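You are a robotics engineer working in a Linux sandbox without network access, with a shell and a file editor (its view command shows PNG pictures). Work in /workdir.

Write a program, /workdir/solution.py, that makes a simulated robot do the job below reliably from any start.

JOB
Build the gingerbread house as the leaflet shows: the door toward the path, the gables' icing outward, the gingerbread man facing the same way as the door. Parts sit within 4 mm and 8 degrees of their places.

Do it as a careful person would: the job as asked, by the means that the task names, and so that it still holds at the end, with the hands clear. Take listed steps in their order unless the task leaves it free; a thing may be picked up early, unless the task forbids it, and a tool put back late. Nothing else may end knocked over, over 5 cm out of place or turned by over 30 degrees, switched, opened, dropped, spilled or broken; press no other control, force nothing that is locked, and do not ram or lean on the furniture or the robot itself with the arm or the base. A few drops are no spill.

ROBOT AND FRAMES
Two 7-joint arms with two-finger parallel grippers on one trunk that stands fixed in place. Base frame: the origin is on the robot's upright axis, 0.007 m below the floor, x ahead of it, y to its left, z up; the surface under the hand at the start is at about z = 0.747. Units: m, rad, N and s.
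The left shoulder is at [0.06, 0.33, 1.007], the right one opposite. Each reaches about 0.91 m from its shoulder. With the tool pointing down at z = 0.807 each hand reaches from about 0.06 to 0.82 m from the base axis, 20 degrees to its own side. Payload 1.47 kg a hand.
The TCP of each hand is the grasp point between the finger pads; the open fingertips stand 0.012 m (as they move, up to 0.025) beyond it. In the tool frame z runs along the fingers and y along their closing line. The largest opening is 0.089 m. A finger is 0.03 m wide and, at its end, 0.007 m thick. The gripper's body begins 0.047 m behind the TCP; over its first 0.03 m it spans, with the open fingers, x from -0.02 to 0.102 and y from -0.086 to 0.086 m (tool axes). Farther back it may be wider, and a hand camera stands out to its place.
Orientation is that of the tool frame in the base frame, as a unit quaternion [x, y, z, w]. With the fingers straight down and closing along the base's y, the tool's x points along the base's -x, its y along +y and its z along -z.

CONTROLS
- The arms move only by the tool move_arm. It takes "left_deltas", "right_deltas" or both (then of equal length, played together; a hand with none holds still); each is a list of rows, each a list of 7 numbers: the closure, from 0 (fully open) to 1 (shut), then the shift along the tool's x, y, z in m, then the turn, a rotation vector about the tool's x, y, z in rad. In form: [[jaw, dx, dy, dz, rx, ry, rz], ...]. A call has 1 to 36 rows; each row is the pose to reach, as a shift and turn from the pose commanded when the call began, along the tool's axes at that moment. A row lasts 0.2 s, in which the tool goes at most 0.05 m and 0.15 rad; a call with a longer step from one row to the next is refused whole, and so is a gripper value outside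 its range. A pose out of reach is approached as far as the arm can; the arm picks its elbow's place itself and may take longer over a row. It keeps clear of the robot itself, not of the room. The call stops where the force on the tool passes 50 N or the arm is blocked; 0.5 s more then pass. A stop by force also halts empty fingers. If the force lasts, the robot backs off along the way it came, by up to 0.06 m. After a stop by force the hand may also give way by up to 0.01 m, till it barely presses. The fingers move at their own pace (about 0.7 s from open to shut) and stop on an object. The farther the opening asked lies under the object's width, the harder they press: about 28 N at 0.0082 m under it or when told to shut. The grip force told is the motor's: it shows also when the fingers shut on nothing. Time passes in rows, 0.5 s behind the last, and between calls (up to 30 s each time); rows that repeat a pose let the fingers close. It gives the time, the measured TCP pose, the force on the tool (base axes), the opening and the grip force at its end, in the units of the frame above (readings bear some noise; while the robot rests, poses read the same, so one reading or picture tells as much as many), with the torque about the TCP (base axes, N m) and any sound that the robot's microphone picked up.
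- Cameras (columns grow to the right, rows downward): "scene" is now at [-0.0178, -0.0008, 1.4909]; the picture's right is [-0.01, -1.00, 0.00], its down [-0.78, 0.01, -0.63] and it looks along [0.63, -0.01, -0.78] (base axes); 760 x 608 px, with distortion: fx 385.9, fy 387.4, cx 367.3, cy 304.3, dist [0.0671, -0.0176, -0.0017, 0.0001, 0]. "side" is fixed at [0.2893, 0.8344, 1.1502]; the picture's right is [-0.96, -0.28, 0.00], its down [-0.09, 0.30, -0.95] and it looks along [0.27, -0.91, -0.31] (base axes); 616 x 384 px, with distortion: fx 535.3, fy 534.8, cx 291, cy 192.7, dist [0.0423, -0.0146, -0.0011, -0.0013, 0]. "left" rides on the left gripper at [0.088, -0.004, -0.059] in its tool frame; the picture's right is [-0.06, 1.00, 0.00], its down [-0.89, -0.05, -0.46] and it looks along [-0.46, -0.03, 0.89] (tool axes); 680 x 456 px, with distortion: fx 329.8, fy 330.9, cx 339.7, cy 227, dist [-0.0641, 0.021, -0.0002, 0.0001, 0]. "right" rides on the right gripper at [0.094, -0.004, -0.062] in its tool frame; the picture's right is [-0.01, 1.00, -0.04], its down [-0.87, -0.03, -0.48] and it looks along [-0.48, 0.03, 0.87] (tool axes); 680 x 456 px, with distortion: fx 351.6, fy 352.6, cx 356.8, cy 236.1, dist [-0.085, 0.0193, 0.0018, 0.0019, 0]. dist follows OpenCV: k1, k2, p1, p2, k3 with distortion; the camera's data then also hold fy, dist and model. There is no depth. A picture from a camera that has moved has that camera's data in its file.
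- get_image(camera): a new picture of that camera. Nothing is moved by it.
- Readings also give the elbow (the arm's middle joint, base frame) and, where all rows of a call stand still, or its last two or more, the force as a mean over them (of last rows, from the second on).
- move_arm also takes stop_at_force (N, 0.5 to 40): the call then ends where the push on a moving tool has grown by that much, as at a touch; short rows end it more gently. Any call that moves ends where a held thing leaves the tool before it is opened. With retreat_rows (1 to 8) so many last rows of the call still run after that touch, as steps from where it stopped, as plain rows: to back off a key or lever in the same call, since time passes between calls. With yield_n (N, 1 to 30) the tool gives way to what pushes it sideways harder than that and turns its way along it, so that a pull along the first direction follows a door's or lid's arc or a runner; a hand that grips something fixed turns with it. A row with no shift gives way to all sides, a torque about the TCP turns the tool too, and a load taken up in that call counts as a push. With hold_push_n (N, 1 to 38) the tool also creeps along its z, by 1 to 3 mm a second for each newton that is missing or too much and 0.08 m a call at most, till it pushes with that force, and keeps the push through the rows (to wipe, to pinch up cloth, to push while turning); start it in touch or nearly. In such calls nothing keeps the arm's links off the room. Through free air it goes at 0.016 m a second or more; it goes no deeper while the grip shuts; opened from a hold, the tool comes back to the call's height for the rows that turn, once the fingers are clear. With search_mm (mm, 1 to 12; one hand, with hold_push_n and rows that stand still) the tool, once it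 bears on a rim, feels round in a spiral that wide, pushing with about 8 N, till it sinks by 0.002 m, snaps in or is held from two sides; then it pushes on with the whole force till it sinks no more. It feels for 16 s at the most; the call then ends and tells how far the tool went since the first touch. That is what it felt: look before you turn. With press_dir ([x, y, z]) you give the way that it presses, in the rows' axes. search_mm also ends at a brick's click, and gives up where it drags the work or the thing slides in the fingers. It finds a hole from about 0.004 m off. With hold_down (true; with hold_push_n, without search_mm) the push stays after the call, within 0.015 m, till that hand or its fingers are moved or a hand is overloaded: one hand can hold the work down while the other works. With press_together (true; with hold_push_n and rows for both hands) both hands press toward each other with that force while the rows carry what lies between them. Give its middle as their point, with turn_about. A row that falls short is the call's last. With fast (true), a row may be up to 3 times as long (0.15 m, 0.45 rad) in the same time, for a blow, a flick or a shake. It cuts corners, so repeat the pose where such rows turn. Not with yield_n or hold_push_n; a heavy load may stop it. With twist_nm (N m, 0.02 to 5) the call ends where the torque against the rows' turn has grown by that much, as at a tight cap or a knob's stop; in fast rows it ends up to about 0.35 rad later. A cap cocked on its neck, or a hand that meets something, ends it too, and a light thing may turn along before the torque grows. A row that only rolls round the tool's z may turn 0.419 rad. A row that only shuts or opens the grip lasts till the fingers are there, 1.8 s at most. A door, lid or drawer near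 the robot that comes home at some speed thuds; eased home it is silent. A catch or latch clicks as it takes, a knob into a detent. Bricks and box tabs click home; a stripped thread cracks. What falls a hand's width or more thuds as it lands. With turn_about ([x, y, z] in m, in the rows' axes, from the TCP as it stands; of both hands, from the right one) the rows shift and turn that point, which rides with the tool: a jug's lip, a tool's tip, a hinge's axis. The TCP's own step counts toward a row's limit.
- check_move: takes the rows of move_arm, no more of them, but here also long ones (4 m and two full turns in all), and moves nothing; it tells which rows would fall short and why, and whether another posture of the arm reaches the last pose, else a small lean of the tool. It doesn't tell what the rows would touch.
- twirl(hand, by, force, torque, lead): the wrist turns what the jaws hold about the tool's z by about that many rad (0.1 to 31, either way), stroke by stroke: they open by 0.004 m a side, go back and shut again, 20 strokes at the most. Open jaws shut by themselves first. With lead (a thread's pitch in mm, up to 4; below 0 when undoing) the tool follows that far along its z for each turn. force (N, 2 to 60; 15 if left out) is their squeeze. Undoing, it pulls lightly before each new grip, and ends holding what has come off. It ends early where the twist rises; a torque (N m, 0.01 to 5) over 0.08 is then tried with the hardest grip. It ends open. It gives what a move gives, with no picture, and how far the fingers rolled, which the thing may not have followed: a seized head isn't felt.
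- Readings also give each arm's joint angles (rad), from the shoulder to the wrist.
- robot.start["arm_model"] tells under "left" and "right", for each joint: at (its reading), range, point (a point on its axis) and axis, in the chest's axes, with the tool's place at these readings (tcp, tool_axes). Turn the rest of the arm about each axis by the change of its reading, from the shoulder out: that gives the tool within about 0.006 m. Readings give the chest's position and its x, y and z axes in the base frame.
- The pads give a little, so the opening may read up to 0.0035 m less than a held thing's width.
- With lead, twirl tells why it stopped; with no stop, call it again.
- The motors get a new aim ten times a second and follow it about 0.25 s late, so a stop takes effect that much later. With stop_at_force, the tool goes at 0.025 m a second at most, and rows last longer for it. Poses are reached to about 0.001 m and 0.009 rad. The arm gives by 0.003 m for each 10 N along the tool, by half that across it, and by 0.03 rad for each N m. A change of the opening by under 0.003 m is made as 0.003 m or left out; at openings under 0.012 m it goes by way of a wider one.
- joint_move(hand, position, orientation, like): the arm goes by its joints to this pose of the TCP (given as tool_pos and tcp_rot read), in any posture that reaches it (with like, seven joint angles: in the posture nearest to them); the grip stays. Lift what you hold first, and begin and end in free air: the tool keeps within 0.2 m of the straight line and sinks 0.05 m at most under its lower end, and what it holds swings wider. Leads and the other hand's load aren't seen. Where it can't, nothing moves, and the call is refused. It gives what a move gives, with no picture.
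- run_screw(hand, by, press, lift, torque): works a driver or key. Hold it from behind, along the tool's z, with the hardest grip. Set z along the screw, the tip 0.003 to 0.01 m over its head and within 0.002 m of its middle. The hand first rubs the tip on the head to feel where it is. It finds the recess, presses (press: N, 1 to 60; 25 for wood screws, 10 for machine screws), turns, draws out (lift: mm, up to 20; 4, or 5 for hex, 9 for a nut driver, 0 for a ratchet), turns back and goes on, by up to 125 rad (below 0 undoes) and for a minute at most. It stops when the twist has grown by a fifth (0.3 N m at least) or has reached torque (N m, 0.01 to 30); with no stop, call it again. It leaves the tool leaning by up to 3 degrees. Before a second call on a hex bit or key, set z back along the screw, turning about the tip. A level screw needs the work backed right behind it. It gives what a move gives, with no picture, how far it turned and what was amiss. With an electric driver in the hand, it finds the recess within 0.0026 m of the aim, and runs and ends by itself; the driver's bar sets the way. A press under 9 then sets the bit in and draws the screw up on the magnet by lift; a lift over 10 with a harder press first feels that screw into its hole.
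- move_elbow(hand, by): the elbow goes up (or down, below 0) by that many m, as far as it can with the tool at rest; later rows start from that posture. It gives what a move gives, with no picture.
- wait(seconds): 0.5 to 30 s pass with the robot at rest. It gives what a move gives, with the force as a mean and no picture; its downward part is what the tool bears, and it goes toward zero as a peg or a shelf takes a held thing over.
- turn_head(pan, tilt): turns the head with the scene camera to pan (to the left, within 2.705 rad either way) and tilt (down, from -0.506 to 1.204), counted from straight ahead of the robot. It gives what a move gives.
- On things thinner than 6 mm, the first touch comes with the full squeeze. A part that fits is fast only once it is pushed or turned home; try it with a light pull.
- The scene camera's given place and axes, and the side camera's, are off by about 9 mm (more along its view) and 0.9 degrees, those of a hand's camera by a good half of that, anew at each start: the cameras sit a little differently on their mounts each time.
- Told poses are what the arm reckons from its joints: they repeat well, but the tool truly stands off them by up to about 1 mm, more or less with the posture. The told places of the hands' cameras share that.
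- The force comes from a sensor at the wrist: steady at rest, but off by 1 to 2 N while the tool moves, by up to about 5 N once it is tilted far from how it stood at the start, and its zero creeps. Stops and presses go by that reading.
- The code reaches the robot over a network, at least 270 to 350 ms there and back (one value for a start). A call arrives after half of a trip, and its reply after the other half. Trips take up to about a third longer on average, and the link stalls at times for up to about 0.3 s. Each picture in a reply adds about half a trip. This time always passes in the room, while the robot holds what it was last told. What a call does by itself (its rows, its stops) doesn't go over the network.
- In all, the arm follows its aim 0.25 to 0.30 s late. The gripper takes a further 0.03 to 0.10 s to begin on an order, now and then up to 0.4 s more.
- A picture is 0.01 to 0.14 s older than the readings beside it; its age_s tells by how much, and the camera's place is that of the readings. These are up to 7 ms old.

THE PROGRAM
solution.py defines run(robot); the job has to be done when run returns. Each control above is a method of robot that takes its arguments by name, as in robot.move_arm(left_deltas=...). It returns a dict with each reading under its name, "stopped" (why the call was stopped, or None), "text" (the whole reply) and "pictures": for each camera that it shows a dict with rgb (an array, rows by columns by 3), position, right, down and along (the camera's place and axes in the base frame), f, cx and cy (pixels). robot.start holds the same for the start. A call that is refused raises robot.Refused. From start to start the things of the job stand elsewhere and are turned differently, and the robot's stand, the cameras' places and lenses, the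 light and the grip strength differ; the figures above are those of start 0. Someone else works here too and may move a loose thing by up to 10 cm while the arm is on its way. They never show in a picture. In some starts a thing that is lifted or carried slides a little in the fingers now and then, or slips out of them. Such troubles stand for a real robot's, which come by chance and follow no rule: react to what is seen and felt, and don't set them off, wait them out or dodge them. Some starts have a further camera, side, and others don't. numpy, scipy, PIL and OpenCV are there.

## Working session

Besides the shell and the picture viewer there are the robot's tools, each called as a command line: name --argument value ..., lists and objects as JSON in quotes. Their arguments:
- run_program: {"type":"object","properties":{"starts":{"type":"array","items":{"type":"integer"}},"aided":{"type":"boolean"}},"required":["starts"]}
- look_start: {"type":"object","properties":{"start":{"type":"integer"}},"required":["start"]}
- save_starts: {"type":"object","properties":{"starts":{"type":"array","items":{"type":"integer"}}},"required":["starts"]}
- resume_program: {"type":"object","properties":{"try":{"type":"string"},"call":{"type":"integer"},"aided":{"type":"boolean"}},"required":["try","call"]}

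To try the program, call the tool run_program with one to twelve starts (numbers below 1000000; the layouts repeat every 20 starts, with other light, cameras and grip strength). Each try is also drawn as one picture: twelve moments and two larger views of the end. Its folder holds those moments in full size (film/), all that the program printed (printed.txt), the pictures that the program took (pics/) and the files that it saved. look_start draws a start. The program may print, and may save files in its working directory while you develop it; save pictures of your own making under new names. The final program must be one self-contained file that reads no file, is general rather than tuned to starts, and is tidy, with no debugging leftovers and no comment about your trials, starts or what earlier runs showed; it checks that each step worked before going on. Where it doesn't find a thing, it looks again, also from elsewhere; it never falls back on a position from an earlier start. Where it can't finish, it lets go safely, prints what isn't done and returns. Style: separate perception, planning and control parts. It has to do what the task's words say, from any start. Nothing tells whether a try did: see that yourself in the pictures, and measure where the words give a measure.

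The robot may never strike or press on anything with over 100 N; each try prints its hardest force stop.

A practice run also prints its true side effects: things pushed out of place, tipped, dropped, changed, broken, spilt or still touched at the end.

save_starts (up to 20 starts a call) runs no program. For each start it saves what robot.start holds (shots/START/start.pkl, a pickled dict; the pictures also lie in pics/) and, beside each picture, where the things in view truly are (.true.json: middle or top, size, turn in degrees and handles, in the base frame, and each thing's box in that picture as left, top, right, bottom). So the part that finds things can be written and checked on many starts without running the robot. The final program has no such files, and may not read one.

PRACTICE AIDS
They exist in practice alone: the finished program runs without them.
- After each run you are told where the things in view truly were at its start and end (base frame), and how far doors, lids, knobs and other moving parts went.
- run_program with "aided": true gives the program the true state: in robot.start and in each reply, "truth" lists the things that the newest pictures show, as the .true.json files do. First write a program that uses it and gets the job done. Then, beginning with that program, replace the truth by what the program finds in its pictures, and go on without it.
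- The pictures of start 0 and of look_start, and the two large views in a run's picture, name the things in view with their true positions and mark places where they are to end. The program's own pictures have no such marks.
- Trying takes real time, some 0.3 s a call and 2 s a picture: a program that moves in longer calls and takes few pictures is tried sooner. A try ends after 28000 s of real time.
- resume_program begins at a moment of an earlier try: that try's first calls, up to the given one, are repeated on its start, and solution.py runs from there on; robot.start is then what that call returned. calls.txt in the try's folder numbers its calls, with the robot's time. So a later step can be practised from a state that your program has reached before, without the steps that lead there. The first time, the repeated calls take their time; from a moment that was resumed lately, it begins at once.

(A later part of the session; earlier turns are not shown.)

run_program --starts '[9]' --aided true

```text
start 9: the program ran to its end; ended at 324 s after 231 calls; force stops 0; side effects: none; picture: runs/004_start9/film.png
truly, at the start (base frame, m): house base middle [0.516, -0.011, 0.743], turned -94.0 degrees; door gable middle [0.467, 0.232, 0.793], turned 99.0 degrees; window gable middle [0.507, 0.231, 0.793], turned 90.0 degrees; side wall middle [0.356, 0.215, 0.774], turned 99.0 degrees; roof panel middle [0.417, -0.262, 0.754], turned 87.0 degrees; side wall middle [0.392, 0.212, 0.774], turned 102.0 degrees; roof panel middle [0.593, -0.267, 0.754], turned -110.0 degrees; gingerbread chimney middle [0.384, -0.346, 0.761], turned 111.0 degrees; gingerbread tree middle [0.31, 0.165, 0.777], turned 100.0 degrees; gingerbread man middle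 [0.297, 0.248, 0.774], turned -81.0 degrees; peppermint stick middle [0.48, -0.346, 0.768], turned 24.0 degrees; peppermint stick middle [0.559, -0.352, 0.768], turned 125.0 degrees; gingerbread board middle [0.417, 0.224, 0.741], turned -81.0 degrees; roof board middle [0.491, -0.287, 0.743], turned -84.0 degrees; gingerbread leaflet middle [0.773, 0.0, 0.864], turned -90.0 degrees
truly, at the end (base frame, m): house base middle [0.516, -0.011, 0.743], turned -94.0 degrees; door gable middle [0.467, 0.232, 0.793], turned 99.0 degrees; window gable middle [0.507, 0.231, 0.793], turned 90.0 degrees; side wall middle [0.356, 0.215, 0.774], turned 99.0 degrees; roof panel middle [0.417, -0.262, 0.754], turned 87.0 degrees; side wall middle [0.392, 0.212, 0.774], turned 102.0 degrees; roof panel middle [0.593, -0.267, 0.754], turned -110.0 degrees; gingerbread chimney middle [0.384, -0.346, 0.761], turned 111.0 degrees; gingerbread tree middle [0.31, 0.165, 0.777], turned 100.0 degrees; gingerbread man middle [0.297, 0.248, 0.774], turned -81.0 degrees; peppermint stick middle [0.48, -0.346, 0.768], turned 24.0 degrees; peppermint stick middle [0.559, -0.352, 0.768], turned 125.0 degrees; roof board middle [0.491, -0.287, 0.743], turned -84.0 degrees; gingerbread board middle [0.417, 0.224, 0.741], turned -81.0 degrees; gingerbread leaflet middle [0.773, 0.0, 0.864], turned -90.0 degrees
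.354  2.361  0.417  1.063  1.258] None [] t 226.1
left go [0.45   0.225  1.0012] -> [0.4504 0.2247 1.0003] rot err [-0.008  0.004  0.004] q [ 0.456 -0.239 -0.171  2.19  -0.052  1.192  0.311] None [] t 232.6
left go [0.31   0.234  0.9249] -> [0.3099 0.234  0.9243] rot err [-0.0071 -0.0014  0.    ] q [ 0.714 -0.735 -0.325  2.758 -0.244  1.096 -0.988] None [] t 239.0
left go [0.2897 0.1897 0.924 ] -> [0.2896 0.1893 0.9236] rot err [ 0.001  -0.0003 -0.0019] q [ 0.946 -0.696 -0.119  2.782 -0.473  1.127 -1.281] None [] t 244.3
left go [0.2596 0.21   0.8994] -> [0.2595 0.2086 0.9005] rot err [-0.0031 -0.0034 -0.0032] q [ 2.077 -2.026 -0.742  3.164 -1.405  2.22  -1.408] None [] t 250.1
left go [0.3168 0.21   0.909 ] -> [0.3176 0.2117 0.9078] rot err [0.0007 0.0017 0.008 ] q [ 1.941 -1.766 -0.96   2.742 -1.26   1.977 -1.623] None [] t 254.8
left go [0.42 0.25 1.05] -> [0.4197 0.2499 1.0508] rot err [ 0.0007 -0.0039 -0.0013] q [ 2.066 -1.377 -0.859  2.051 -1.007  2.072 -1.597] None [] t 259.8
right go [ 0.42 -0.15  1.05] -> [ 0.4209 -0.1506  1.05  ] rot err [-0.0014  0.0042 -0.0057] q [ 1.239 -0.335 -0.663  2.063 -0.211  1.356 -0.916] None [] t 262.4
left go [0.4 0.3 1. ] -> [0.4003 0.3001 0.9994] rot err [-0.002  0.004  0.   ] q [ 1.936 -1.613 -0.841  2.25  -1.098  2.142 -1.972] None [] t 263.8
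left go [0.4 0.4 1. ] -> [0.4007 0.4006 1.001 ] rot err [0.0042 0.0042 0.0014] q [ 1.548 -1.468 -0.908  2.239 -1.04   2.005 -0.77 ] None [] t 273.3
left go [0.4 0.5 1. ] -> [0.3998 0.4997 0.9993] rot err [-0.0062  0.0012 -0.0091] q [ 1.571 -1.712 -0.805  2.124 -1.243  2.283 -2.269] None [] t 279.4
left go [0.4 0.3 1. ] -> [0.4011 0.2993 0.9993] rot err [ 0.004 -0.002  0.008] q [ 1.916 -1.576 -0.86   2.244 -1.082  2.112 -1.979] None [] t 284.2
left go [0.4 0.4 1. ] -> [0.3999 0.4007 1.0002] rot err [ 0.      0.0028 -0.0028] q [ 1.515 -1.436 -0.918  2.248 -1.023  1.967 -0.794] None [] t 293.8
left go [0.4 0.5 1. ] -> [0.4002 0.4996 0.9995] rot err [-0.0082  0.0009  0.0011] q [ 1.538 -1.679 -0.831  2.126 -1.223  2.241 -2.274] None [] t 299.9
left go [0.4 0.3 1. ] -> [0.3995 0.3    0.9993] rot err [0.01 0.   0.  ] q [ 1.888 -1.545 -0.871  2.255 -1.068  2.084 -2.   ] None [] t 304.7
left go [0.4 0.4 1. ] -> [0.4004 0.4004 0.9995] rot err [ 0.0014 -0.0099  0.0014] q [ 1.492 -1.415 -0.93   2.248 -1.005  1.937 -0.808] None [] t 314.3
left go [0.4 0.5 1. ] -> [0.4004 0.4995 1.0005] rot err [ 0.0012  0.0062 -0.0032] q [ 1.524 -1.655 -0.841  2.129 -1.216  2.222 -2.286] None [] t 320.4
```

```bash
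cd /workdir; ls runs/004_start9; python3 - <<'E'
import pickle,numpy as np,cv2
S=pickle.load(open('runs/004_start9/shots.pkl','rb'))
def sheet(idx,out,cols,sc):
    ims=[]
    for i in idx:
        im=cv2.resize(S[i]['pic']['rgb'][::-1,::-1,::-1] if S[i]['cam']!='side' else S[i]['pic']['rgb'][:,:,::-1],(int(680*sc),int(456*sc)),interpolation=cv2.INTER_AREA if sc<1 else cv2.INTER_CUBIC).copy()
        cv2.putText(im,str(i),(3,18),0,0.6,(0,255,255),2); ims.append(im)
    while len(ims)%cols: ims.append(0*ims[0])
    cv2.imwrite(out,np.vstack([np.hstack(ims[k:k+cols]) for k in range(0,len(ims),cols)]))
print([(i,s['tag'],s['cam']) for i,s in enumerate(S)][::4])
sheet(range(20,45),'pics/a.png',5,0.58)
sheet([i for i,s in enumerate(S) if s['cam']=='side'],'pics/b.png',3,0.7)
E
grep " go " runs/004_start9/printed.txt | sed 's/rot err.*\] q/q/' | cut -c1-150 | head -45
```

```text
calls.txt
film
film.png
pics
printed.txt
shots.pkl
solution.py
[(0, 'base', 'right'), (4, 'base', 'right'), (8, 'base', 'right'), (12, 'base', 'right'), (16, 'base', 'right'), (20, 'roof', 'right'), (24, 'roof', 'right'), (28, 'roof', 'right'), (32, 'rack', 'left'), (36, 'rack', 'left'), (40, 'rack', 'left'), (44, 'figs', 'left'), (48, 'grip', 'side'), (52, 'grip', 'side'), (56, 'grip', 'side')]
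left go [0.4  0.45 1.05] -> [0.3998 0.4499 1.0502] q [ 0.473 -0.529 -0.639  2.187 -0.305  1.401 -2.662] None [] t 1.9
right go [ 0.528 -0.011  0.928] -> [ 0.5278 -0.0115  0.929 ] q [ 1.1    0.412 -0.595  1.688  0.251  1.121 -2.709] None [] t 4.7
right go [ 0.4873 -0.011   0.889 ] -> [ 0.4884 -0.0116  0.8898] q [ 1.449  0.204 -0.77   2.199 -0.159  0.527 -2.302] None [] t 9.2
right go [ 0.5598 -0.0548  0.8786] -> [ 0.5588 -0.054   0.8769] q [ 0.906  0.585 -0.623  1.604  0.593  1.241 -2.271] None [] t 15.4
right go [ 0.516  -0.026   0.9185] -> [ 0.5165 -0.026   0.9188] q [ 1.34   0.436 -0.878  1.787  0.377  1.091 -1.23 ] None [] t 20.7
right go [0.516  0.0171 0.8712] -> [0.5151 0.0176 0.8712] q [ 1.311  0.862 -0.827  1.332  0.241  1.429 -1.03 ] None [] t 25.5
right go [ 0.4948 -0.0322  0.8708] -> [ 0.4953 -0.0327  0.8705] q [ 1.515  0.531 -1.04   1.925  0.548  1.004 -0.565] None [] t 30.9
right go [ 0.504 -0.011  0.928] -> [ 0.5039 -0.0101  0.9281] q [ 1.599  0.609 -1.206  1.759  0.609  1.204  0.222] None [] t 36.2
right go [0.4722 0.0328 0.8786] -> [0.4719 0.032  0.8786] q [ 1.862  0.927 -1.351  1.813  0.717  1.124  1.103] None [] t 41.5
right go [0.516  0.004  0.9185] -> [0.5154 0.0055 0.9182] q [ 1.614  0.894 -1.388  1.651  0.89   1.379  1.665] None [] t 46.8
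right go [ 0.516  -0.0397  0.889 ] -> [ 0.5159 -0.0406  0.8895] q [ 1.609  0.707 -1.37   1.986  1.161  1.187  1.321] None [] t 51.4
right go [ 0.4663 -0.011   0.8834] -> [ 0.467  -0.0108  0.8837] q [ 1.944  0.661 -1.381  2.08   0.723  0.895  0.194] None [] t 57.9
right go [ 0.516  -0.073   0.8786] -> [ 0.5164 -0.0736  0.8787] q [ 1.318  0.356 -0.949  2.053  0.702  0.892 -1.607] None [] t 64.5
right go [ 0.555  -0.0697  0.814 ] -> [ 0.5553 -0.07    0.814 ] q [ 1.171  0.63  -0.836  1.888  0.819  0.897 -1.677] None [] t 68.7
right go [ 0.6129 -0.0212  0.814 ] -> [ 0.6119 -0.021   0.8141] q [ 0.803  0.918 -0.539  1.203  0.536  1.304 -2.744] None [] t 74.8
right go [ 0.47   -0.1587  0.814 ] -> [ 0.4698 -0.1584  0.8125] q [ 1.337  0.271 -0.99   2.358  0.667  0.667 -1.733] None [] t 80.8
right go [ 0.5279 -0.1102  0.814 ] -> [ 0.5275 -0.1097  0.8139] q [ 0.983  0.562 -0.663  1.847  0.492  1.059 -2.892] None [] t 86.9
right go [0.47   0.0213 0.814 ] -> [0.4709 0.0216 0.8141] q [ 1.424  0.536 -0.815  2.011  0.771  0.778 -1.433] None [] t 93.1
right go [0.5279 0.0698 0.814 ] -> [0.5278 0.0692 0.8142] q [ 1.014  0.813 -0.508  1.379  0.522  1.199 -2.574] None [] t 99.2
right go [ 0.45   -0.0687  0.814 ] -> [ 0.4495 -0.0693  0.8135] q [ 1.468  0.335 -0.93   2.285  0.705  0.675 -1.559] None [] t 105.4
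right go [ 0.5079 -0.0202  0.814 ] -> [ 0.5091 -0.0198  0.8139] q [ 1.065  0.62  -0.602  1.735  0.51   1.08  -2.724] None [] t 111.5
right go [ 0.45 -0.1   0.95] -> [ 0.45   -0.1006  0.9507] q [ 1.401 -0.065 -0.855  2.138 -0.058  1.042 -2.039] None [] t 116.5
right go [ 0.446  -0.325   0.8858] -> [ 0.4455 -0.3252  0.8856] q [ 1.126 -0.346 -1.087  2.45  -0.386  0.901 -2.307] None [] t 118.5
right go [ 0.3969 -0.2967  0.8611] -> [ 0.3971 -0.2961  0.8616] q [ 0.665 -0.503 -0.466  2.913 -1.342  0.627 -1.293] None [] t 123.4
right go [ 0.42   -0.34    0.8858] -> [ 0.4199 -0.3404  0.8857] q [ 0.792 -0.361 -0.808  2.545 -0.337  0.883 -1.332] None [] t 129.3
right go [ 0.42   -0.2675  0.8733] -> [ 0.4202 -0.2673  0.8725] q [ 0.899  0.005 -0.422  2.374 -0.599  1.15  -0.738] None [] t 134.2
right go [ 0.3918 -0.3203  0.8858] -> [ 0.3921 -0.3197  0.8864] q [ 0.639 -0.431 -0.607  2.635 -0.304  0.888 -0.077] None [] t 140.2
right go [ 0.457  -0.2965  0.8833] -> [ 0.4568 -0.2967  0.883 ] q [ 0.705  0.335 -0.618  1.925  0.049  1.452 -0.297] None [] t 145.1
right go [ 0.4097 -0.2818  0.8858] -> [ 0.4093 -0.2826  0.8853] q [ 0.703 -0.332 -0.567  2.58  -0.225  0.853  1.529] None [] t 151.6
right go [ 0.438  -0.3595  0.8691] -> [ 0.4383 -0.3586  0.8694] q [ 0.588  0.358 -1.031  2.131  0.737  1.497  0.398] None [] t 156.7
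right go [ 0.402  -0.3595  0.8691] -> [ 0.4016 -0.36    0.8695] q [ 0.565 -0.377 -1.021  2.676  0.543  0.798  1.103] None [] t 161.8
right go [ 0.405  -0.31    0.9335] -> [ 0.4054 -0.3095  0.9339] q [ 0.752 -0.485 -0.641  2.512 -0.33   1.051  0.335] None [] t 168.9
right go [ 0.45 -0.3   1.  ] -> [ 0.4504 -0.3009  0.9989] q [ 1.18  -0.517 -0.932  2.217 -0.424  1.281 -1.126] None [] t 175.3
right go [ 0.4  -0.45  1.05] -> [ 0.3997 -0.4489  1.0502] q [ 1.112 -0.962 -0.925  2.133 -0.719  1.686 -2.255] None [] t 178.0
left go [0.459  0.225  0.9726] -> [0.4587 0.2247 0.9708] q [ 0.785 -0.215 -0.494  2.231 -0.119  1.105 -2.787] None [] t 180.5
left go [0.3909 0.225  0.9637] -> [0.3906 0.226  0.9639] q [ 0.677 -0.703 -0.297  2.731 -0.464  0.813 -2.447] None [] t 185.0
left go [0.4564 0.2314 0.9726] -> [0.4567 0.2308 0.9722] q [ 0.637 -0.213 -0.365  2.236 -0.089  1.112 -2.037] None [] t 190.4
left go [0.45   0.24   0.9535] -> [0.4503 0.2401 0.9541] q [ 0.536 -0.225 -0.293  2.309 -0.073  1.049 -1.288] None [] t 195.7
left go [0.4436 0.2314 0.9726] -> [0.4432 0.231  0.972 ] q [ 0.45  -0.253 -0.182  2.288 -0.052  1.101 -0.49 ] None [] t 200.9
left go [0.441  0.225  0.9726] -> [0.4415 0.2252 0.9725] q [ 0.36  -0.248 -0.086  2.285 -0.019  1.107  0.288] None [] t 206.2
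left go [0.503  0.225  0.9558] -> [0.5028 0.2248 0.9559] q [ 0.318  0.246 -0.134  1.737  0.091  1.508  0.157] None [] t 210.9
left go [0.4436 0.2186 0.9726] -> [0.4434 0.2189 0.9724] q [ 0.353 -0.241 -0.068  2.279 -0.014  1.098  1.082] None [] t 216.1
left go [0.45   0.21   0.9535] -> [0.4502 0.2092 0.9531] q [ 0.274 -0.185  0.023  2.281  0.009  1.047  1.864] None [] t 221.4
left go [0.45   0.2868 0.9431] -> [0.4499 0.2876 0.9444] q [ 0.257 -0.213 -0.354  2.361  0.417  1.063  1.258] None [] t 226.1
left go [0.45   0.225  1.0012] -> [0.4504 0.2247 1.0003] q [ 0.456 -0.239 -0.171  2.19  -0.052  1.192  0.311] None [] t 232.6
```

View /workdir/pics/a.png

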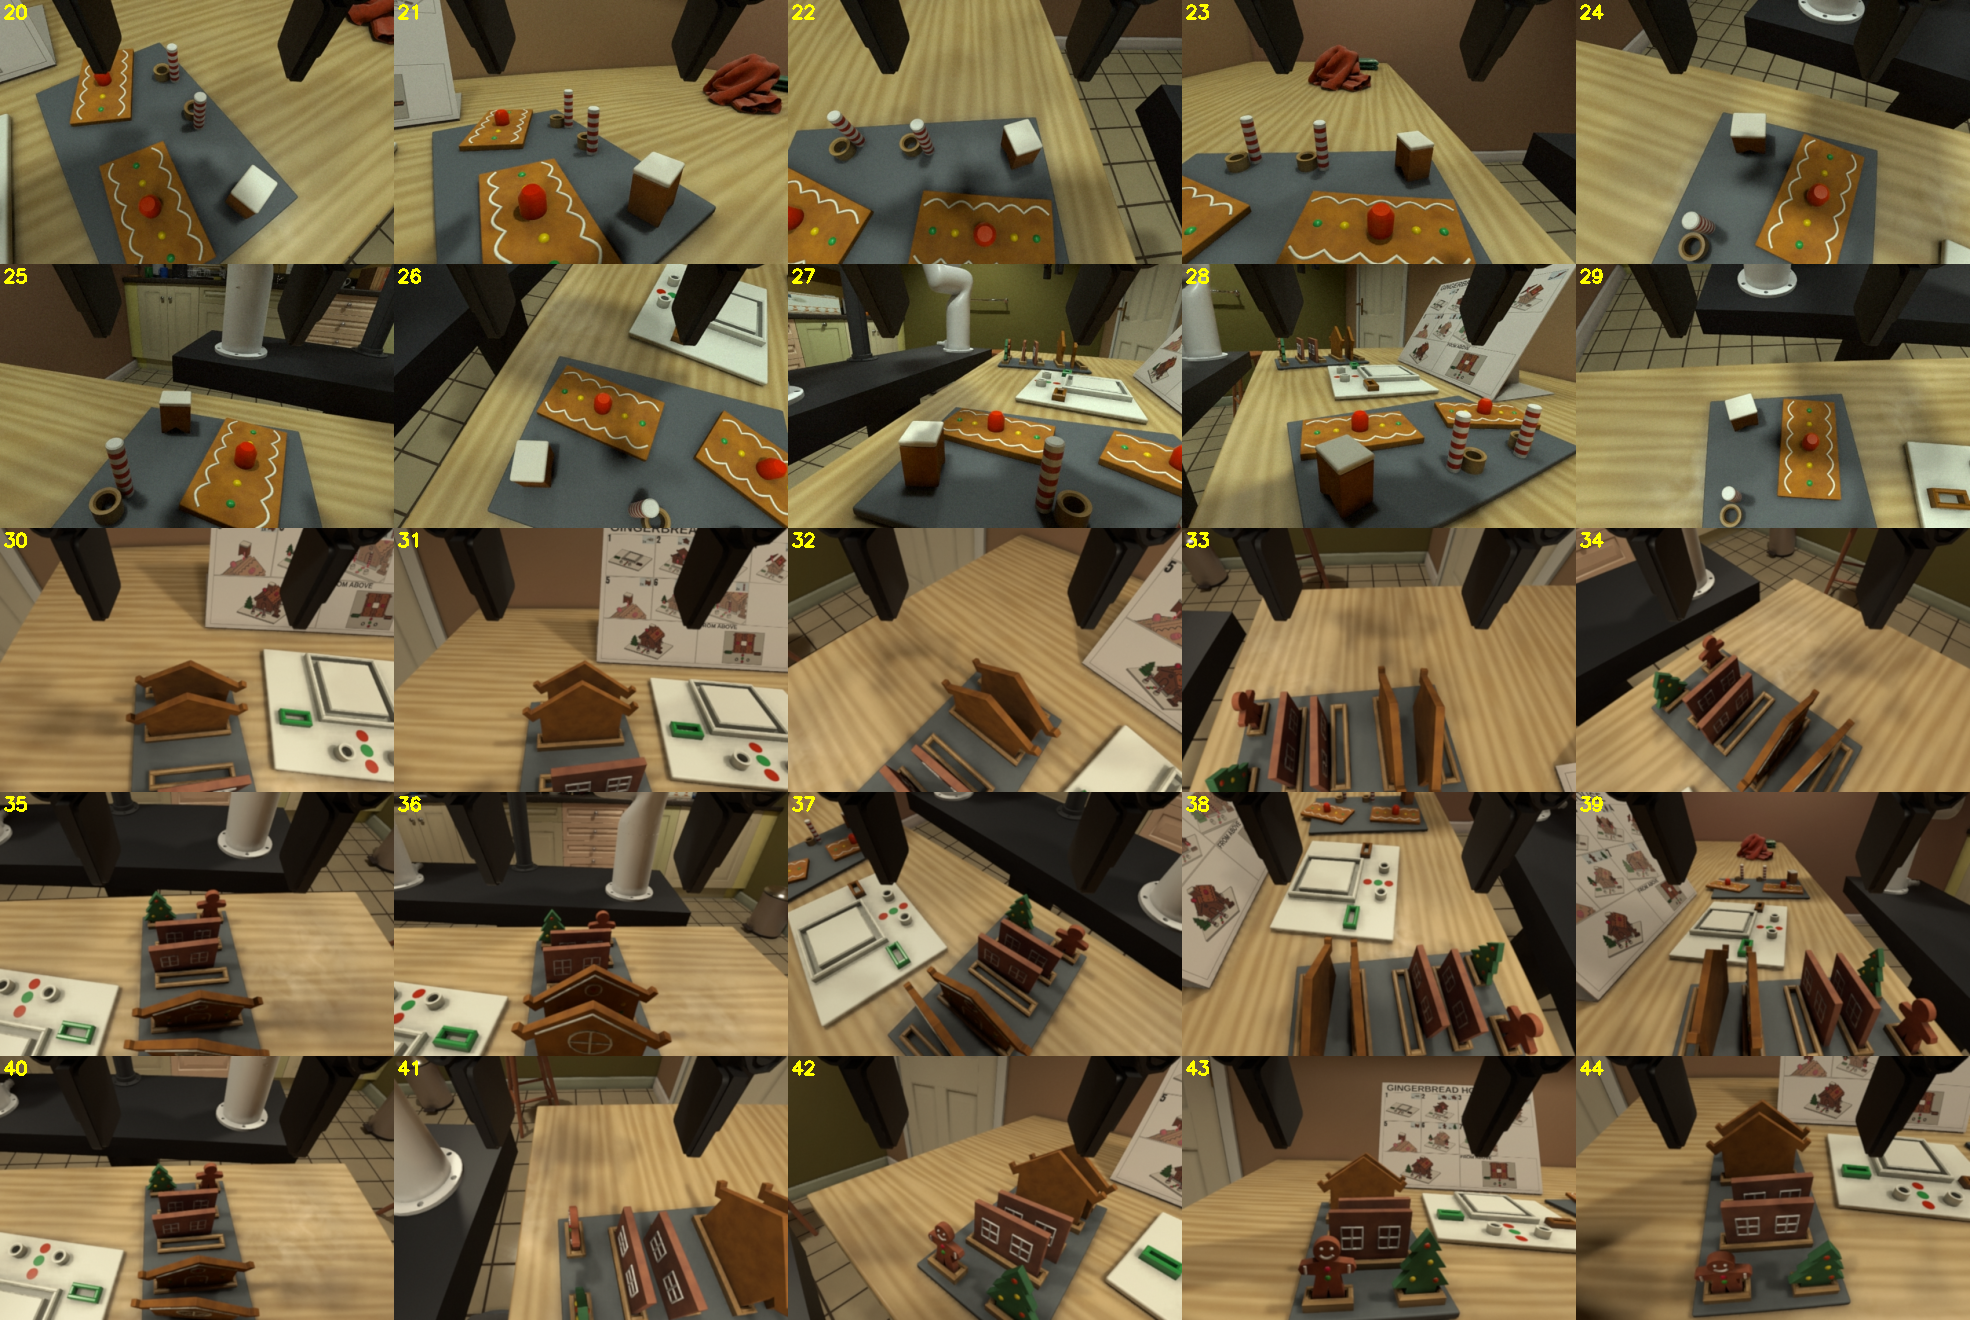

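View /workdir/pics/b.png

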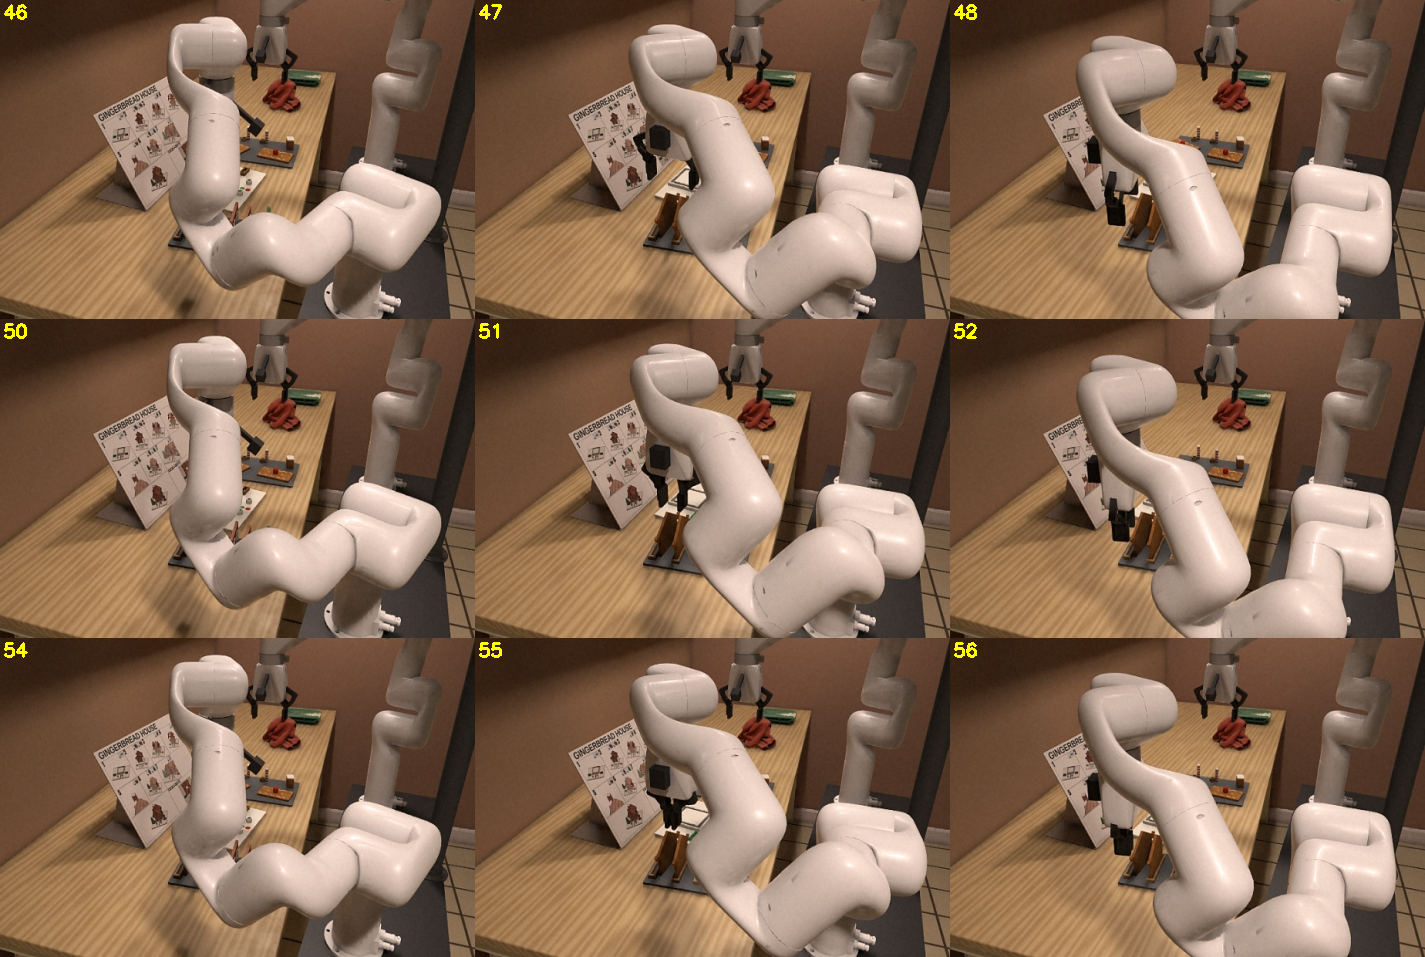

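```bash
cd /workdir; cat > dev/meas.py <<'E'
import pickle,numpy as np,cv2
from scipy.spatial.transform import Rotation as Rot
from scipy.optimize import least_squares
def Rz(a): return Rot.from_rotvec([0,0,a]).as_matrix()
def camRT(pic,X=np.zeros(6)):
    R=np.array([pic['right'],pic['down'],pic['along']]).T
    u,_,vt=np.linalg.svd(R);R=u@vt
    return R@Rot.from_rotvec(X[3:]).as_matrix(), np.array(pic['position'])+R@X[:3]
def proj(pic,P,X=np.zeros(6)):
    R,t=camRT(pic,X); c=(np.asarray(P)-t)@R
    x=c[...,0]/c[...,2];y=c[...,1]/c[...,2];k1,k2,p1,p2,k3=pic['dist'];r=x*x+y*y
    g=1+k1*r+k2*r*r
    return np.stack([pic['f']*(x*g+2*p1*x*y+p2*(r+2*x*x))+pic['cx'],pic['fy']*(y*g+p1*(r+2*y*y)+2*p2*x*y)+pic['cy']],-1)
def ortho(pic,X,o,ex,ey,u0,u1,v0,v1,res,grid=0.01):
    us=np.arange(u0,u1,res);vs=np.arange(v1,v0,-res)
    P=np.asarray(o)+us[None,:,None]*np.asarray(ex)+vs[:,None,None]*np.asarray(ey)
    uv=proj(pic,P,X).astype(np.float32)
    im=cv2.remap(pic['rgb'][:,:,::-1],uv[...,0],uv[...,1],cv2.INTER_CUBIC)
    if grid:
        ov=im.copy()
        for g in np.arange(np.ceil(u0/grid),u1/grid):
            x=int(round((g*grid-u0)/res));cv2.line(ov,(x,0),(x,9999),(255,255,0),1);cv2.putText(im,str(int(round(g*grid*1000))),(x+2,12),0,0.4,(255,0,255))
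        for g in np.arange(np.ceil(v0/grid),v1/grid):
            y=int(round((v1-g*grid)/res));cv2.line(ov,(0,y),(9999,y),(255,255,0),1);cv2.putText(im,str(int(round(g*grid*1000))),(2,y-2),0,0.4,(255,0,255))
        im=cv2.addWeighted(im,0.75,ov,0.25,0)
    return im
E
python3 - <<'E'
import sys;sys.path.insert(0,'dev')
from meas import *
S=pickle.load(open('runs/004_start9/shots.pkl','rb'))
Rb=Rz(np.radians(-94));ob=np.array([0.516,-0.011,0.740])
ims=[ortho(S[i]['pic'],np.zeros(6),ob,Rb[:,0],Rb[:,1],-.14,.14,-.11,.11,0.0003) for i in (0,3,6,8)]
cv2.imwrite('pics/a.png',np.vstack([np.hstack(ims[:2]),np.hstack(ims[2:])]))
E
```

```text
(no output)
```

View /workdir/pics/a.png

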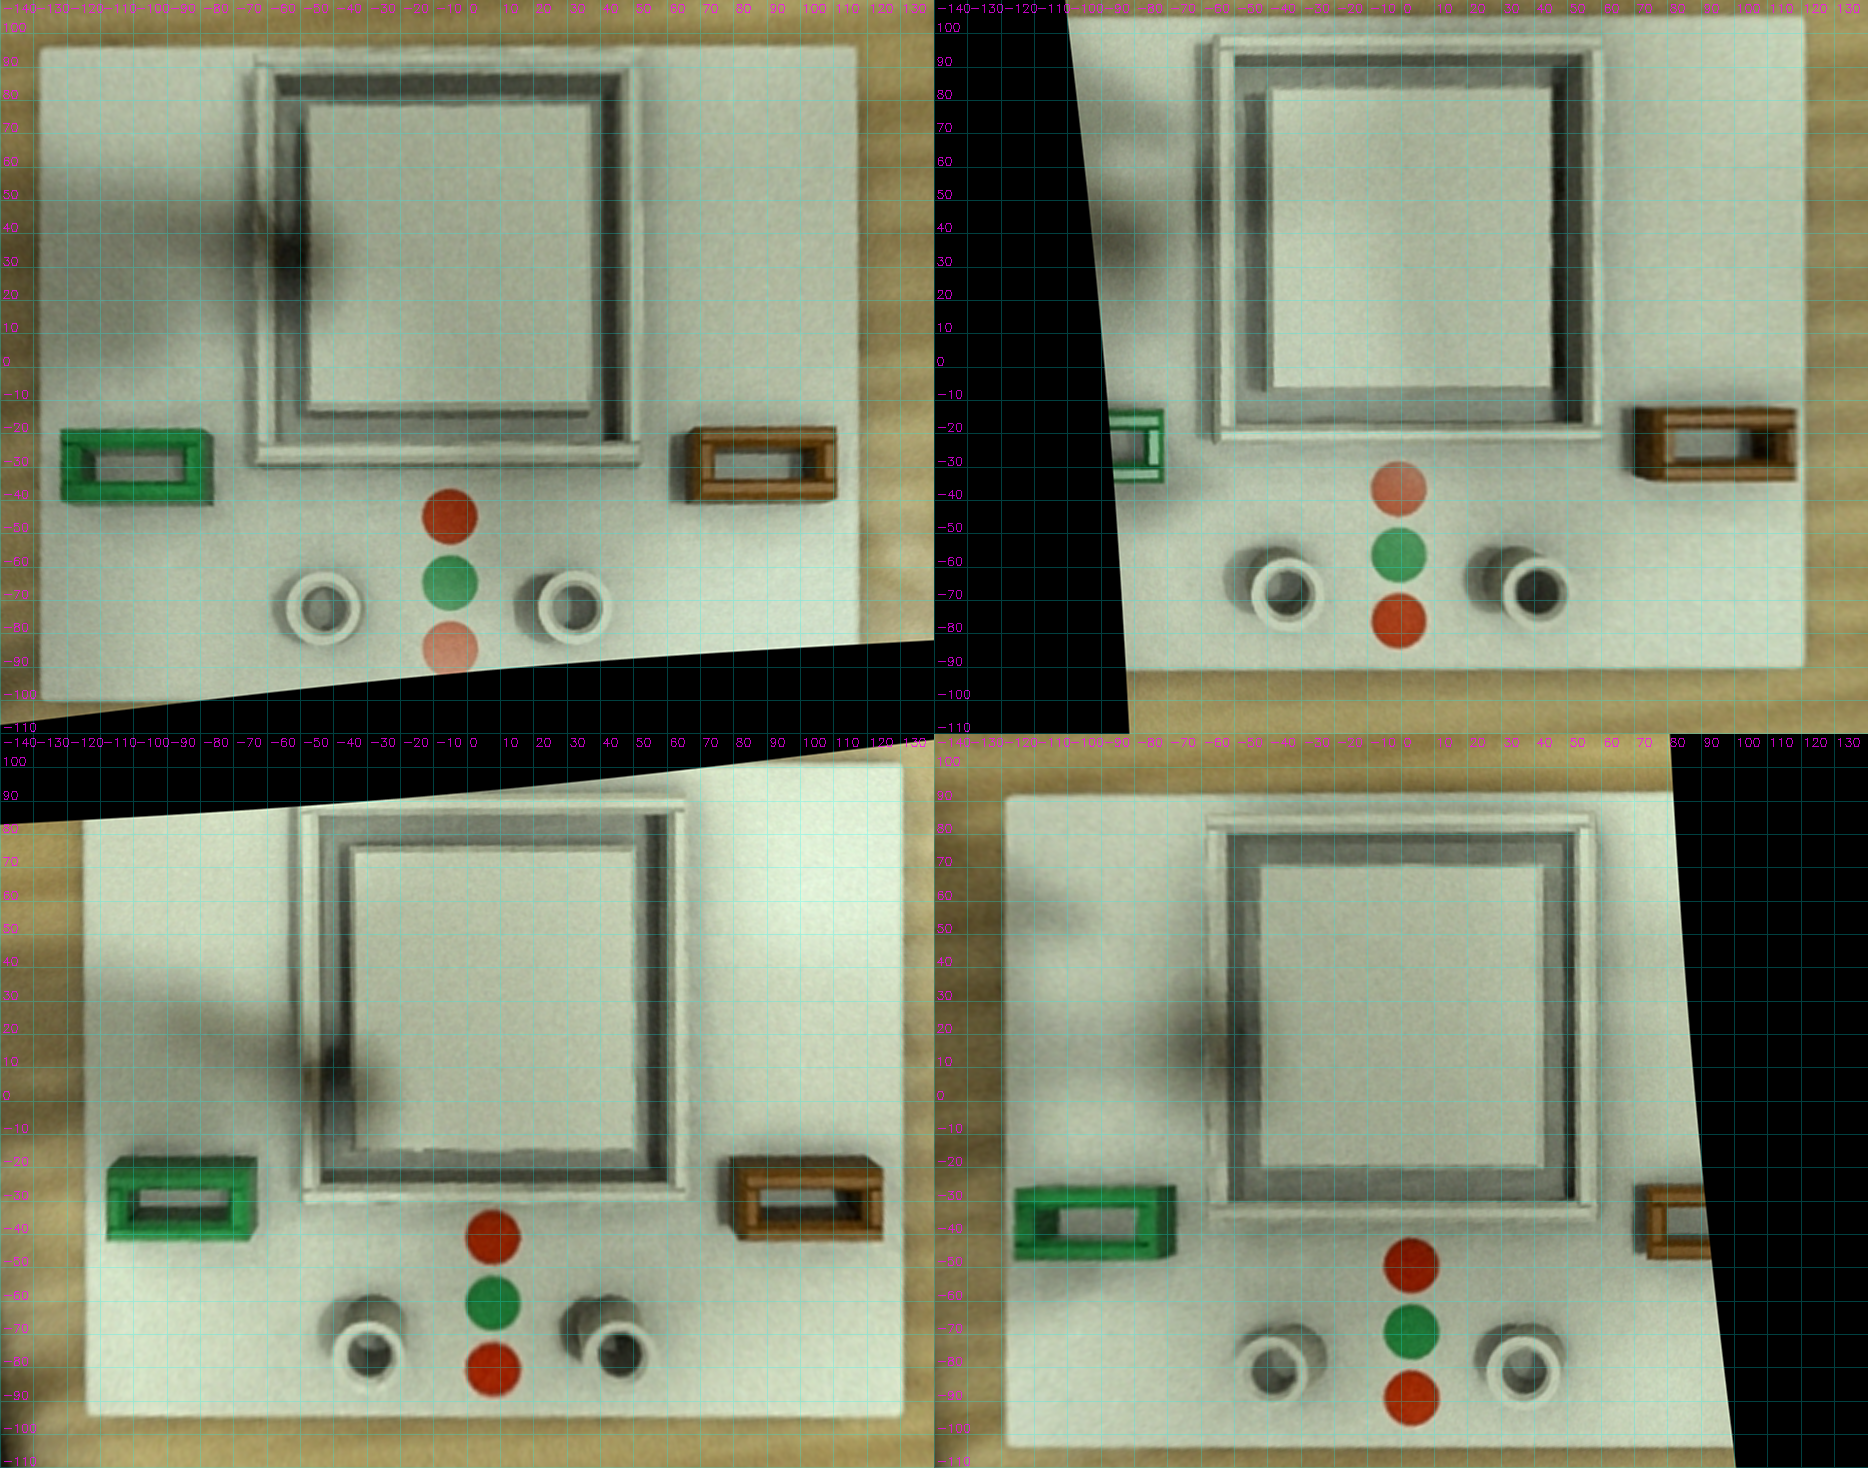

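```bash
cd /workdir; cat > dev/geo0.py <<'E'
"""measuring aid: parametric wire models fitted to many views"""
import pickle,numpy as np,cv2
from meas import *
def seg(a,b,step=0.003,m=0.0012):
    a=np.array(a,float);b=np.array(b,float);L=np.linalg.norm(b-a)
    return a,b
class Wire:
    """edges with fixed sample counts, so that points can be differentiated"""
    def __init__(s): s.P=[];s.T=[];s.N1=[];s.N2=[];s.K=[];s.boxes=[]
    def line(s,a,b,n1,n2,n=10,kind=0):
        a=np.array(a,float);b=np.array(b,float)
        for t in (np.arange(n)+.7)/(n+.4):
            s.P.append(a+t*(b-a));s.T.append((b-a)/np.linalg.norm(b-a));s.N1.append(n1);s.N2.append(n2);s.K.append(kind)
    def rect(s,cx,cy,hx,hy,z,n=10,kind=0,sign=1):
        # kind 0: convex top edge, 1: needs the side face in view
        c=[(-hx,-hy),(hx,-hy),(hx,hy),(-hx,hy)];ns=[(0,-1,0),(1,0,0),(0,1,0),(-1,0,0)]
        for i in range(4):
            a,b=c[i],c[(i+1)%4]; s.line((cx+a[0],cy+a[1],z),(cx+b[0],cy+b[1],z),(0,0,1),np.array(ns[i])*sign,n,kind)
    def circle(s,cx,cy,r,z,n=24,kind=0):
        for a in np.arange(n)*2*np.pi/n:
            s.P.append((cx+r*np.cos(a),cy+r*np.sin(a),z));s.T.append((-np.sin(a),np.cos(a),0));s.N1.append((0,0,1));s.N2.append((np.cos(a),np.sin(a),0));s.K.append(kind)
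    def done(s):
        for k in ('P','T','N1','N2','K'): setattr(s,k,np.array(getattr(s,k),float))
        return s
def search(img,uv,n,rng):
    ds=np.arange(-rng-1,rng+1.01,0.5);t=np.stack([-n[:,1],n[:,0]],1)
    prof=0
    for o in (-1.5,0,1.5):
        q=(uv[:,None]+o*t[:,None]+ds[None,:,None]*n[:,None]).astype(np.float32)
        prof=prof+cv2.remap(img,q[...,0],q[...,1],cv2.INTER_LINEAR)/3
    g=np.linalg.norm(prof[:,2:]-prof[:,:-2],axis=2);d=ds[1:-1]
    pk=np.zeros_like(g,bool);pk[:,1:-1]=(g[:,1:-1]>=g[:,:-2])&(g[:,1:-1]>g[:,2:])
    sc=np.where(pk,np.sqrt(g)*np.exp(-0.5*(d/(0.6*rng))**2),0);k=np.clip(sc.argmax(1),1,len(d)-2);i=np.arange(len(uv))
    a,b,c=g[i,k-1],g[i,k],g[i,k+1]
    off=d[k]+0.25*(a-c)/np.minimum(a-2*b+c,-1e-6)
    return off,np.where(sc.max(1)>0,b,0)
def fit(shots,build,par,free,rngs,show=None,perview=False):
    """par has X0..X5 (camera), and whatever build needs; build returns a Wire in the base frame"""
    imgs=[cv2.GaussianBlur(s['pic']['rgb'].astype(np.float32),(0,0),0.7) for s in shots]
    dark=[cv2.dilate((cv2.blur(s['pic']['rgb'],(5,5)).max(2)<45).astype(np.uint8)*(np.arange(456)>290)[:,None].astype(np.uint8),np.ones((15,15))) for s in shots]
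    par=dict(par)
    getX=lambda p:np.array([p['X%d'%i] for i in range(6)])
    for rng in rngs:
        W=build(par);X=getX(par);obs=[]
        for s,img,dk in zip(shots,imgs,dark):
            R,t=camRT(s['pic'],X);v=t-W.P;v/=np.linalg.norm(v,axis=1)[:,None]
            f1=(W.N1*v).sum(1);f2=(W.N2*v).sum(1)
            vis=np.where(W.K==0,(f1>0.05)|(f2>0.05),np.where(W.K==1,f2>0.15,np.where(W.K==2,(f1*f2<0),np.where(W.K==3,(f1>0.05)&(f2<0),f1>0.2))))
            uv=proj(s['pic'],W.P,X);tt=proj(s['pic'],W.P+1e-4*W.T,X)-uv;tt/=np.linalg.norm(tt,axis=1)[:,None]+1e-12
            n=np.stack([tt[:,1],-tt[:,0]],1)
            vis&=(uv[:,0]>rng+4)&(uv[:,0]<676-rng)&(uv[:,1]>rng+4)&(uv[:,1]<452-rng)&(((W.P-t)@R)[:,2]>0.03)
            idx=np.nonzero(vis)[0];idx=idx[dk[uv[idx,1].astype(int),uv[idx,0].astype(int)]==0]
            if len(idx)==0: obs.append((idx,uv[idx],n[idx],np.zeros(0)));continue
            off,g=search(img,uv[idx],n[idx],rng);ok=g>3;idx=idx[ok]
            obs.append((idx,uv[idx]+off[ok,None]*n[idx],n[idx],np.minimum(g[ok]/15,1)))
        def res(x):
            p=dict(par);p.update(zip(free,x));W=build(p);X=getX(p)
            r=[((proj(s['pic'],W.P[i],X)-q)*n).sum(1)*w for s,(i,q,n,w) in zip(shots,obs)]
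            return np.concatenate(r+[(x-x0)*30])
        x0=np.array([par[k] for k in free])
        o=least_squares(res,x0,loss='cauchy',f_scale=max(0.5,rng/6),x_scale=1e-3,max_nfev=8)
        par.update(zip(free,o.x))
    print('n',len(o.fun),'med',np.median(abs(o.fun)).round(3),{k:round(par[k]*1000,2) for k in free})
    if perview:
        k=0
        for (i,q,n,w) in obs: print(np.median(abs(o.fun[k:k+len(i)])).round(2),end=' ');k+=len(i)
        print()
    if show:
        W=build(par);X=getX(par);ims=[]
        for j in show:
            s=shots[j];i=obs[j][0];uv=proj(s['pic'],W.P[i],X);lo=np.maximum(uv.min(0)-15,0).astype(int);hi=(uv.max(0)+15).astype(int)
            c=s['pic']['rgb'][lo[1]:hi[1],lo[0]:hi[0],::-1];sc=min(600/c.shape[1],500/c.shape[0])
            c=cv2.resize(c,None,fx=sc,fy=sc,interpolation=cv2.INTER_CUBIC)
            for p in (uv-lo+.5)*sc-.5: cv2.circle(c,tuple((p*16).astype(int)),16,(255,255,0),-1,cv2.LINE_AA,4)
            o_=np.zeros((500,600,3),np.uint8);o_[:c.shape[0],:c.shape[1]]=c[:500,:600][::-1,::-1];ims.append(o_)
        while len(ims)%3: ims.append(0*ims[0])
        cv2.imwrite('pics/a.png',np.vstack([np.hstack(ims[k:k+3]) for k in range(0,len(ims),3)]))
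    return par
def place(W,p,pre=''):
    R=Rz(p[pre+'yaw']);W.P=W.P@R.T+np.array([p[pre+'x'],p[pre+'y'],p[pre+'z']])
    W.T=W.T@R.T;W.N1=W.N1@R.T;W.N2=W.N2@R.T;return W
E
cat > dev/m_base.py <<'E'
from geo0 import *
S=pickle.load(open('runs/004_start9/shots.pkl','rb'))
def build(p,level=1):
    W=Wire()
    W.rect(0,0,p['hx'],p['hy'],0,30,3)
    for y in ('d0','d1','d2'): W.circle(0,p[y],p['dr'],0.0002)
    if level:
        for sx in (-1,1):
            k='t' if sx<0 else 'm'
            W.rect(sx*p[k+'x'],p['sy'],p[k+'hx'],p['shy'],p['sz'],8,3);W.rect(sx*p[k+'x'],p['sy'],p[k+'hx'],p['shy'],0,8,1)
            W.circle(sx*p['cx'],p['cy'],p['cr'],p['cz']);W.circle(sx*p['cx'],p['cy'],p['ci'],p['cz'])
        W.rect(0,p['gy'],p['ix'],p['iy'],p['iz'],20)
        W.rect(0,p['gy'],p['ox'],p['oy'],p['oz'],20,0)
    return place(W.done(),p)
p=dict(x=.516,y=-.011,z=.740,yaw=np.radians(-94),hx=.125,hy=.1,d0=-.046,d1=-.066,d2=-.086,dr=.0085,tx=.098,mx=.098,sy=-.031,thx=.02,mhx=.02,shy=.01,sz=.012,cx=.036,cy=-.07,cr=.0105,ci=.007,cz=.015,gy=.032,ix=.042,iy=.045,iz=.006,ox=.053,oy=.055,oz=.01,**{'X%d'%i:0 for i in range(6)})
XS=['X%d'%i for i in range(6)];PO=['x','y','z','yaw']
B=S[:20]
p=fit(B,lambda p:build(p,0),p,XS+PO,[25,20,15,10,8,5])
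p=fit(B,lambda p:build(p,0),p,XS+PO+['hx','hy','d0','d1','d2','dr'],[4,3,2],perview=True)
p=fit(B,build,p,[k for k in p if k not in XS+PO],[4,4,3,3,2,2],show=[0,3,12,14,17,18],perview=True)
pickle.dump(p,open('dev/pbase.pkl','wb'))
E
time python3 dev/m_base.py
```

```text
n 2784 med 0.626 {'X0': np.float64(-6.03), 'X1': np.float64(2.07), 'X2': np.float64(-5.15), 'X3': np.float64(-4.05), 'X4': np.float64(-2.56), 'X5': np.float64(-1.34), 'x': np.float64(517.16), 'y': np.float64(-12.41), 'z': np.float64(741.64), 'yaw': np.float64(-1638.12)}
n 2791 med 0.245 {'X0': np.float64(-5.8), 'X1': np.float64(1.35), 'X2': np.float64(-2.49), 'X3': np.float64(-3.87), 'X4': np.float64(-3.24), 'X5': np.float64(-1.45), 'x': np.float64(516.6), 'y': np.float64(-12.34), 'z': np.float64(741.22), 'yaw': np.float64(-1638.53), 'hx': np.float64(123.7), 'hy': np.float64(98.83), 'd0': np.float64(-43.97), 'd1': np.float64(-63.97), 'd2': np.float64(-83.96), 'dr': np.float64(8.35)}
0.11 0.18 0.28 0.11 0.22 0.23 0.21 0.24 0.2 0.23 0.23 0.17 0.15 0.61 0.48 0.43 0.53 0.54 0.49 0.47 
n 7492 med 0.323 {'hx': np.float64(123.7), 'hy': np.float64(98.83), 'd0': np.float64(-43.97), 'd1': np.float64(-63.96), 'd2': np.float64(-83.96), 'dr': np.float64(8.35), 'tx': np.float64(97.65), 'mx': np.float64(97.69), 'sy': np.float64(-29.94), 'thx': np.float64(20.49), 'mhx': np.float64(20.31), 'shy': np.float64(10.62), 'sz': np.float64(9.87), 'cx': np.float64(36.0), 'cy': np.float64(-71.91), 'cr': np.float64(10.39), 'ci': np.float64(6.34), 'cz': np.float64(12.76), 'gy': np.float64(30.98), 'ix': np.float64(41.34), 'iy': np.float64(43.29), 'iz': np.float64(10.61), 'ox': np.float64(52.22), 'oy': np.float64(54.22), 'oz': np.float64(12.49)}
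0.17 0.35 0.27 0.26 0.34 0.29 0.28 0.32 0.25 0.27 0.3 0.22 0.37 0.62 0.45 0.34 0.56 0.43 0.63 0.42 
real	0m8.644s
user	0m14.550s
sys	0m0.261s
```

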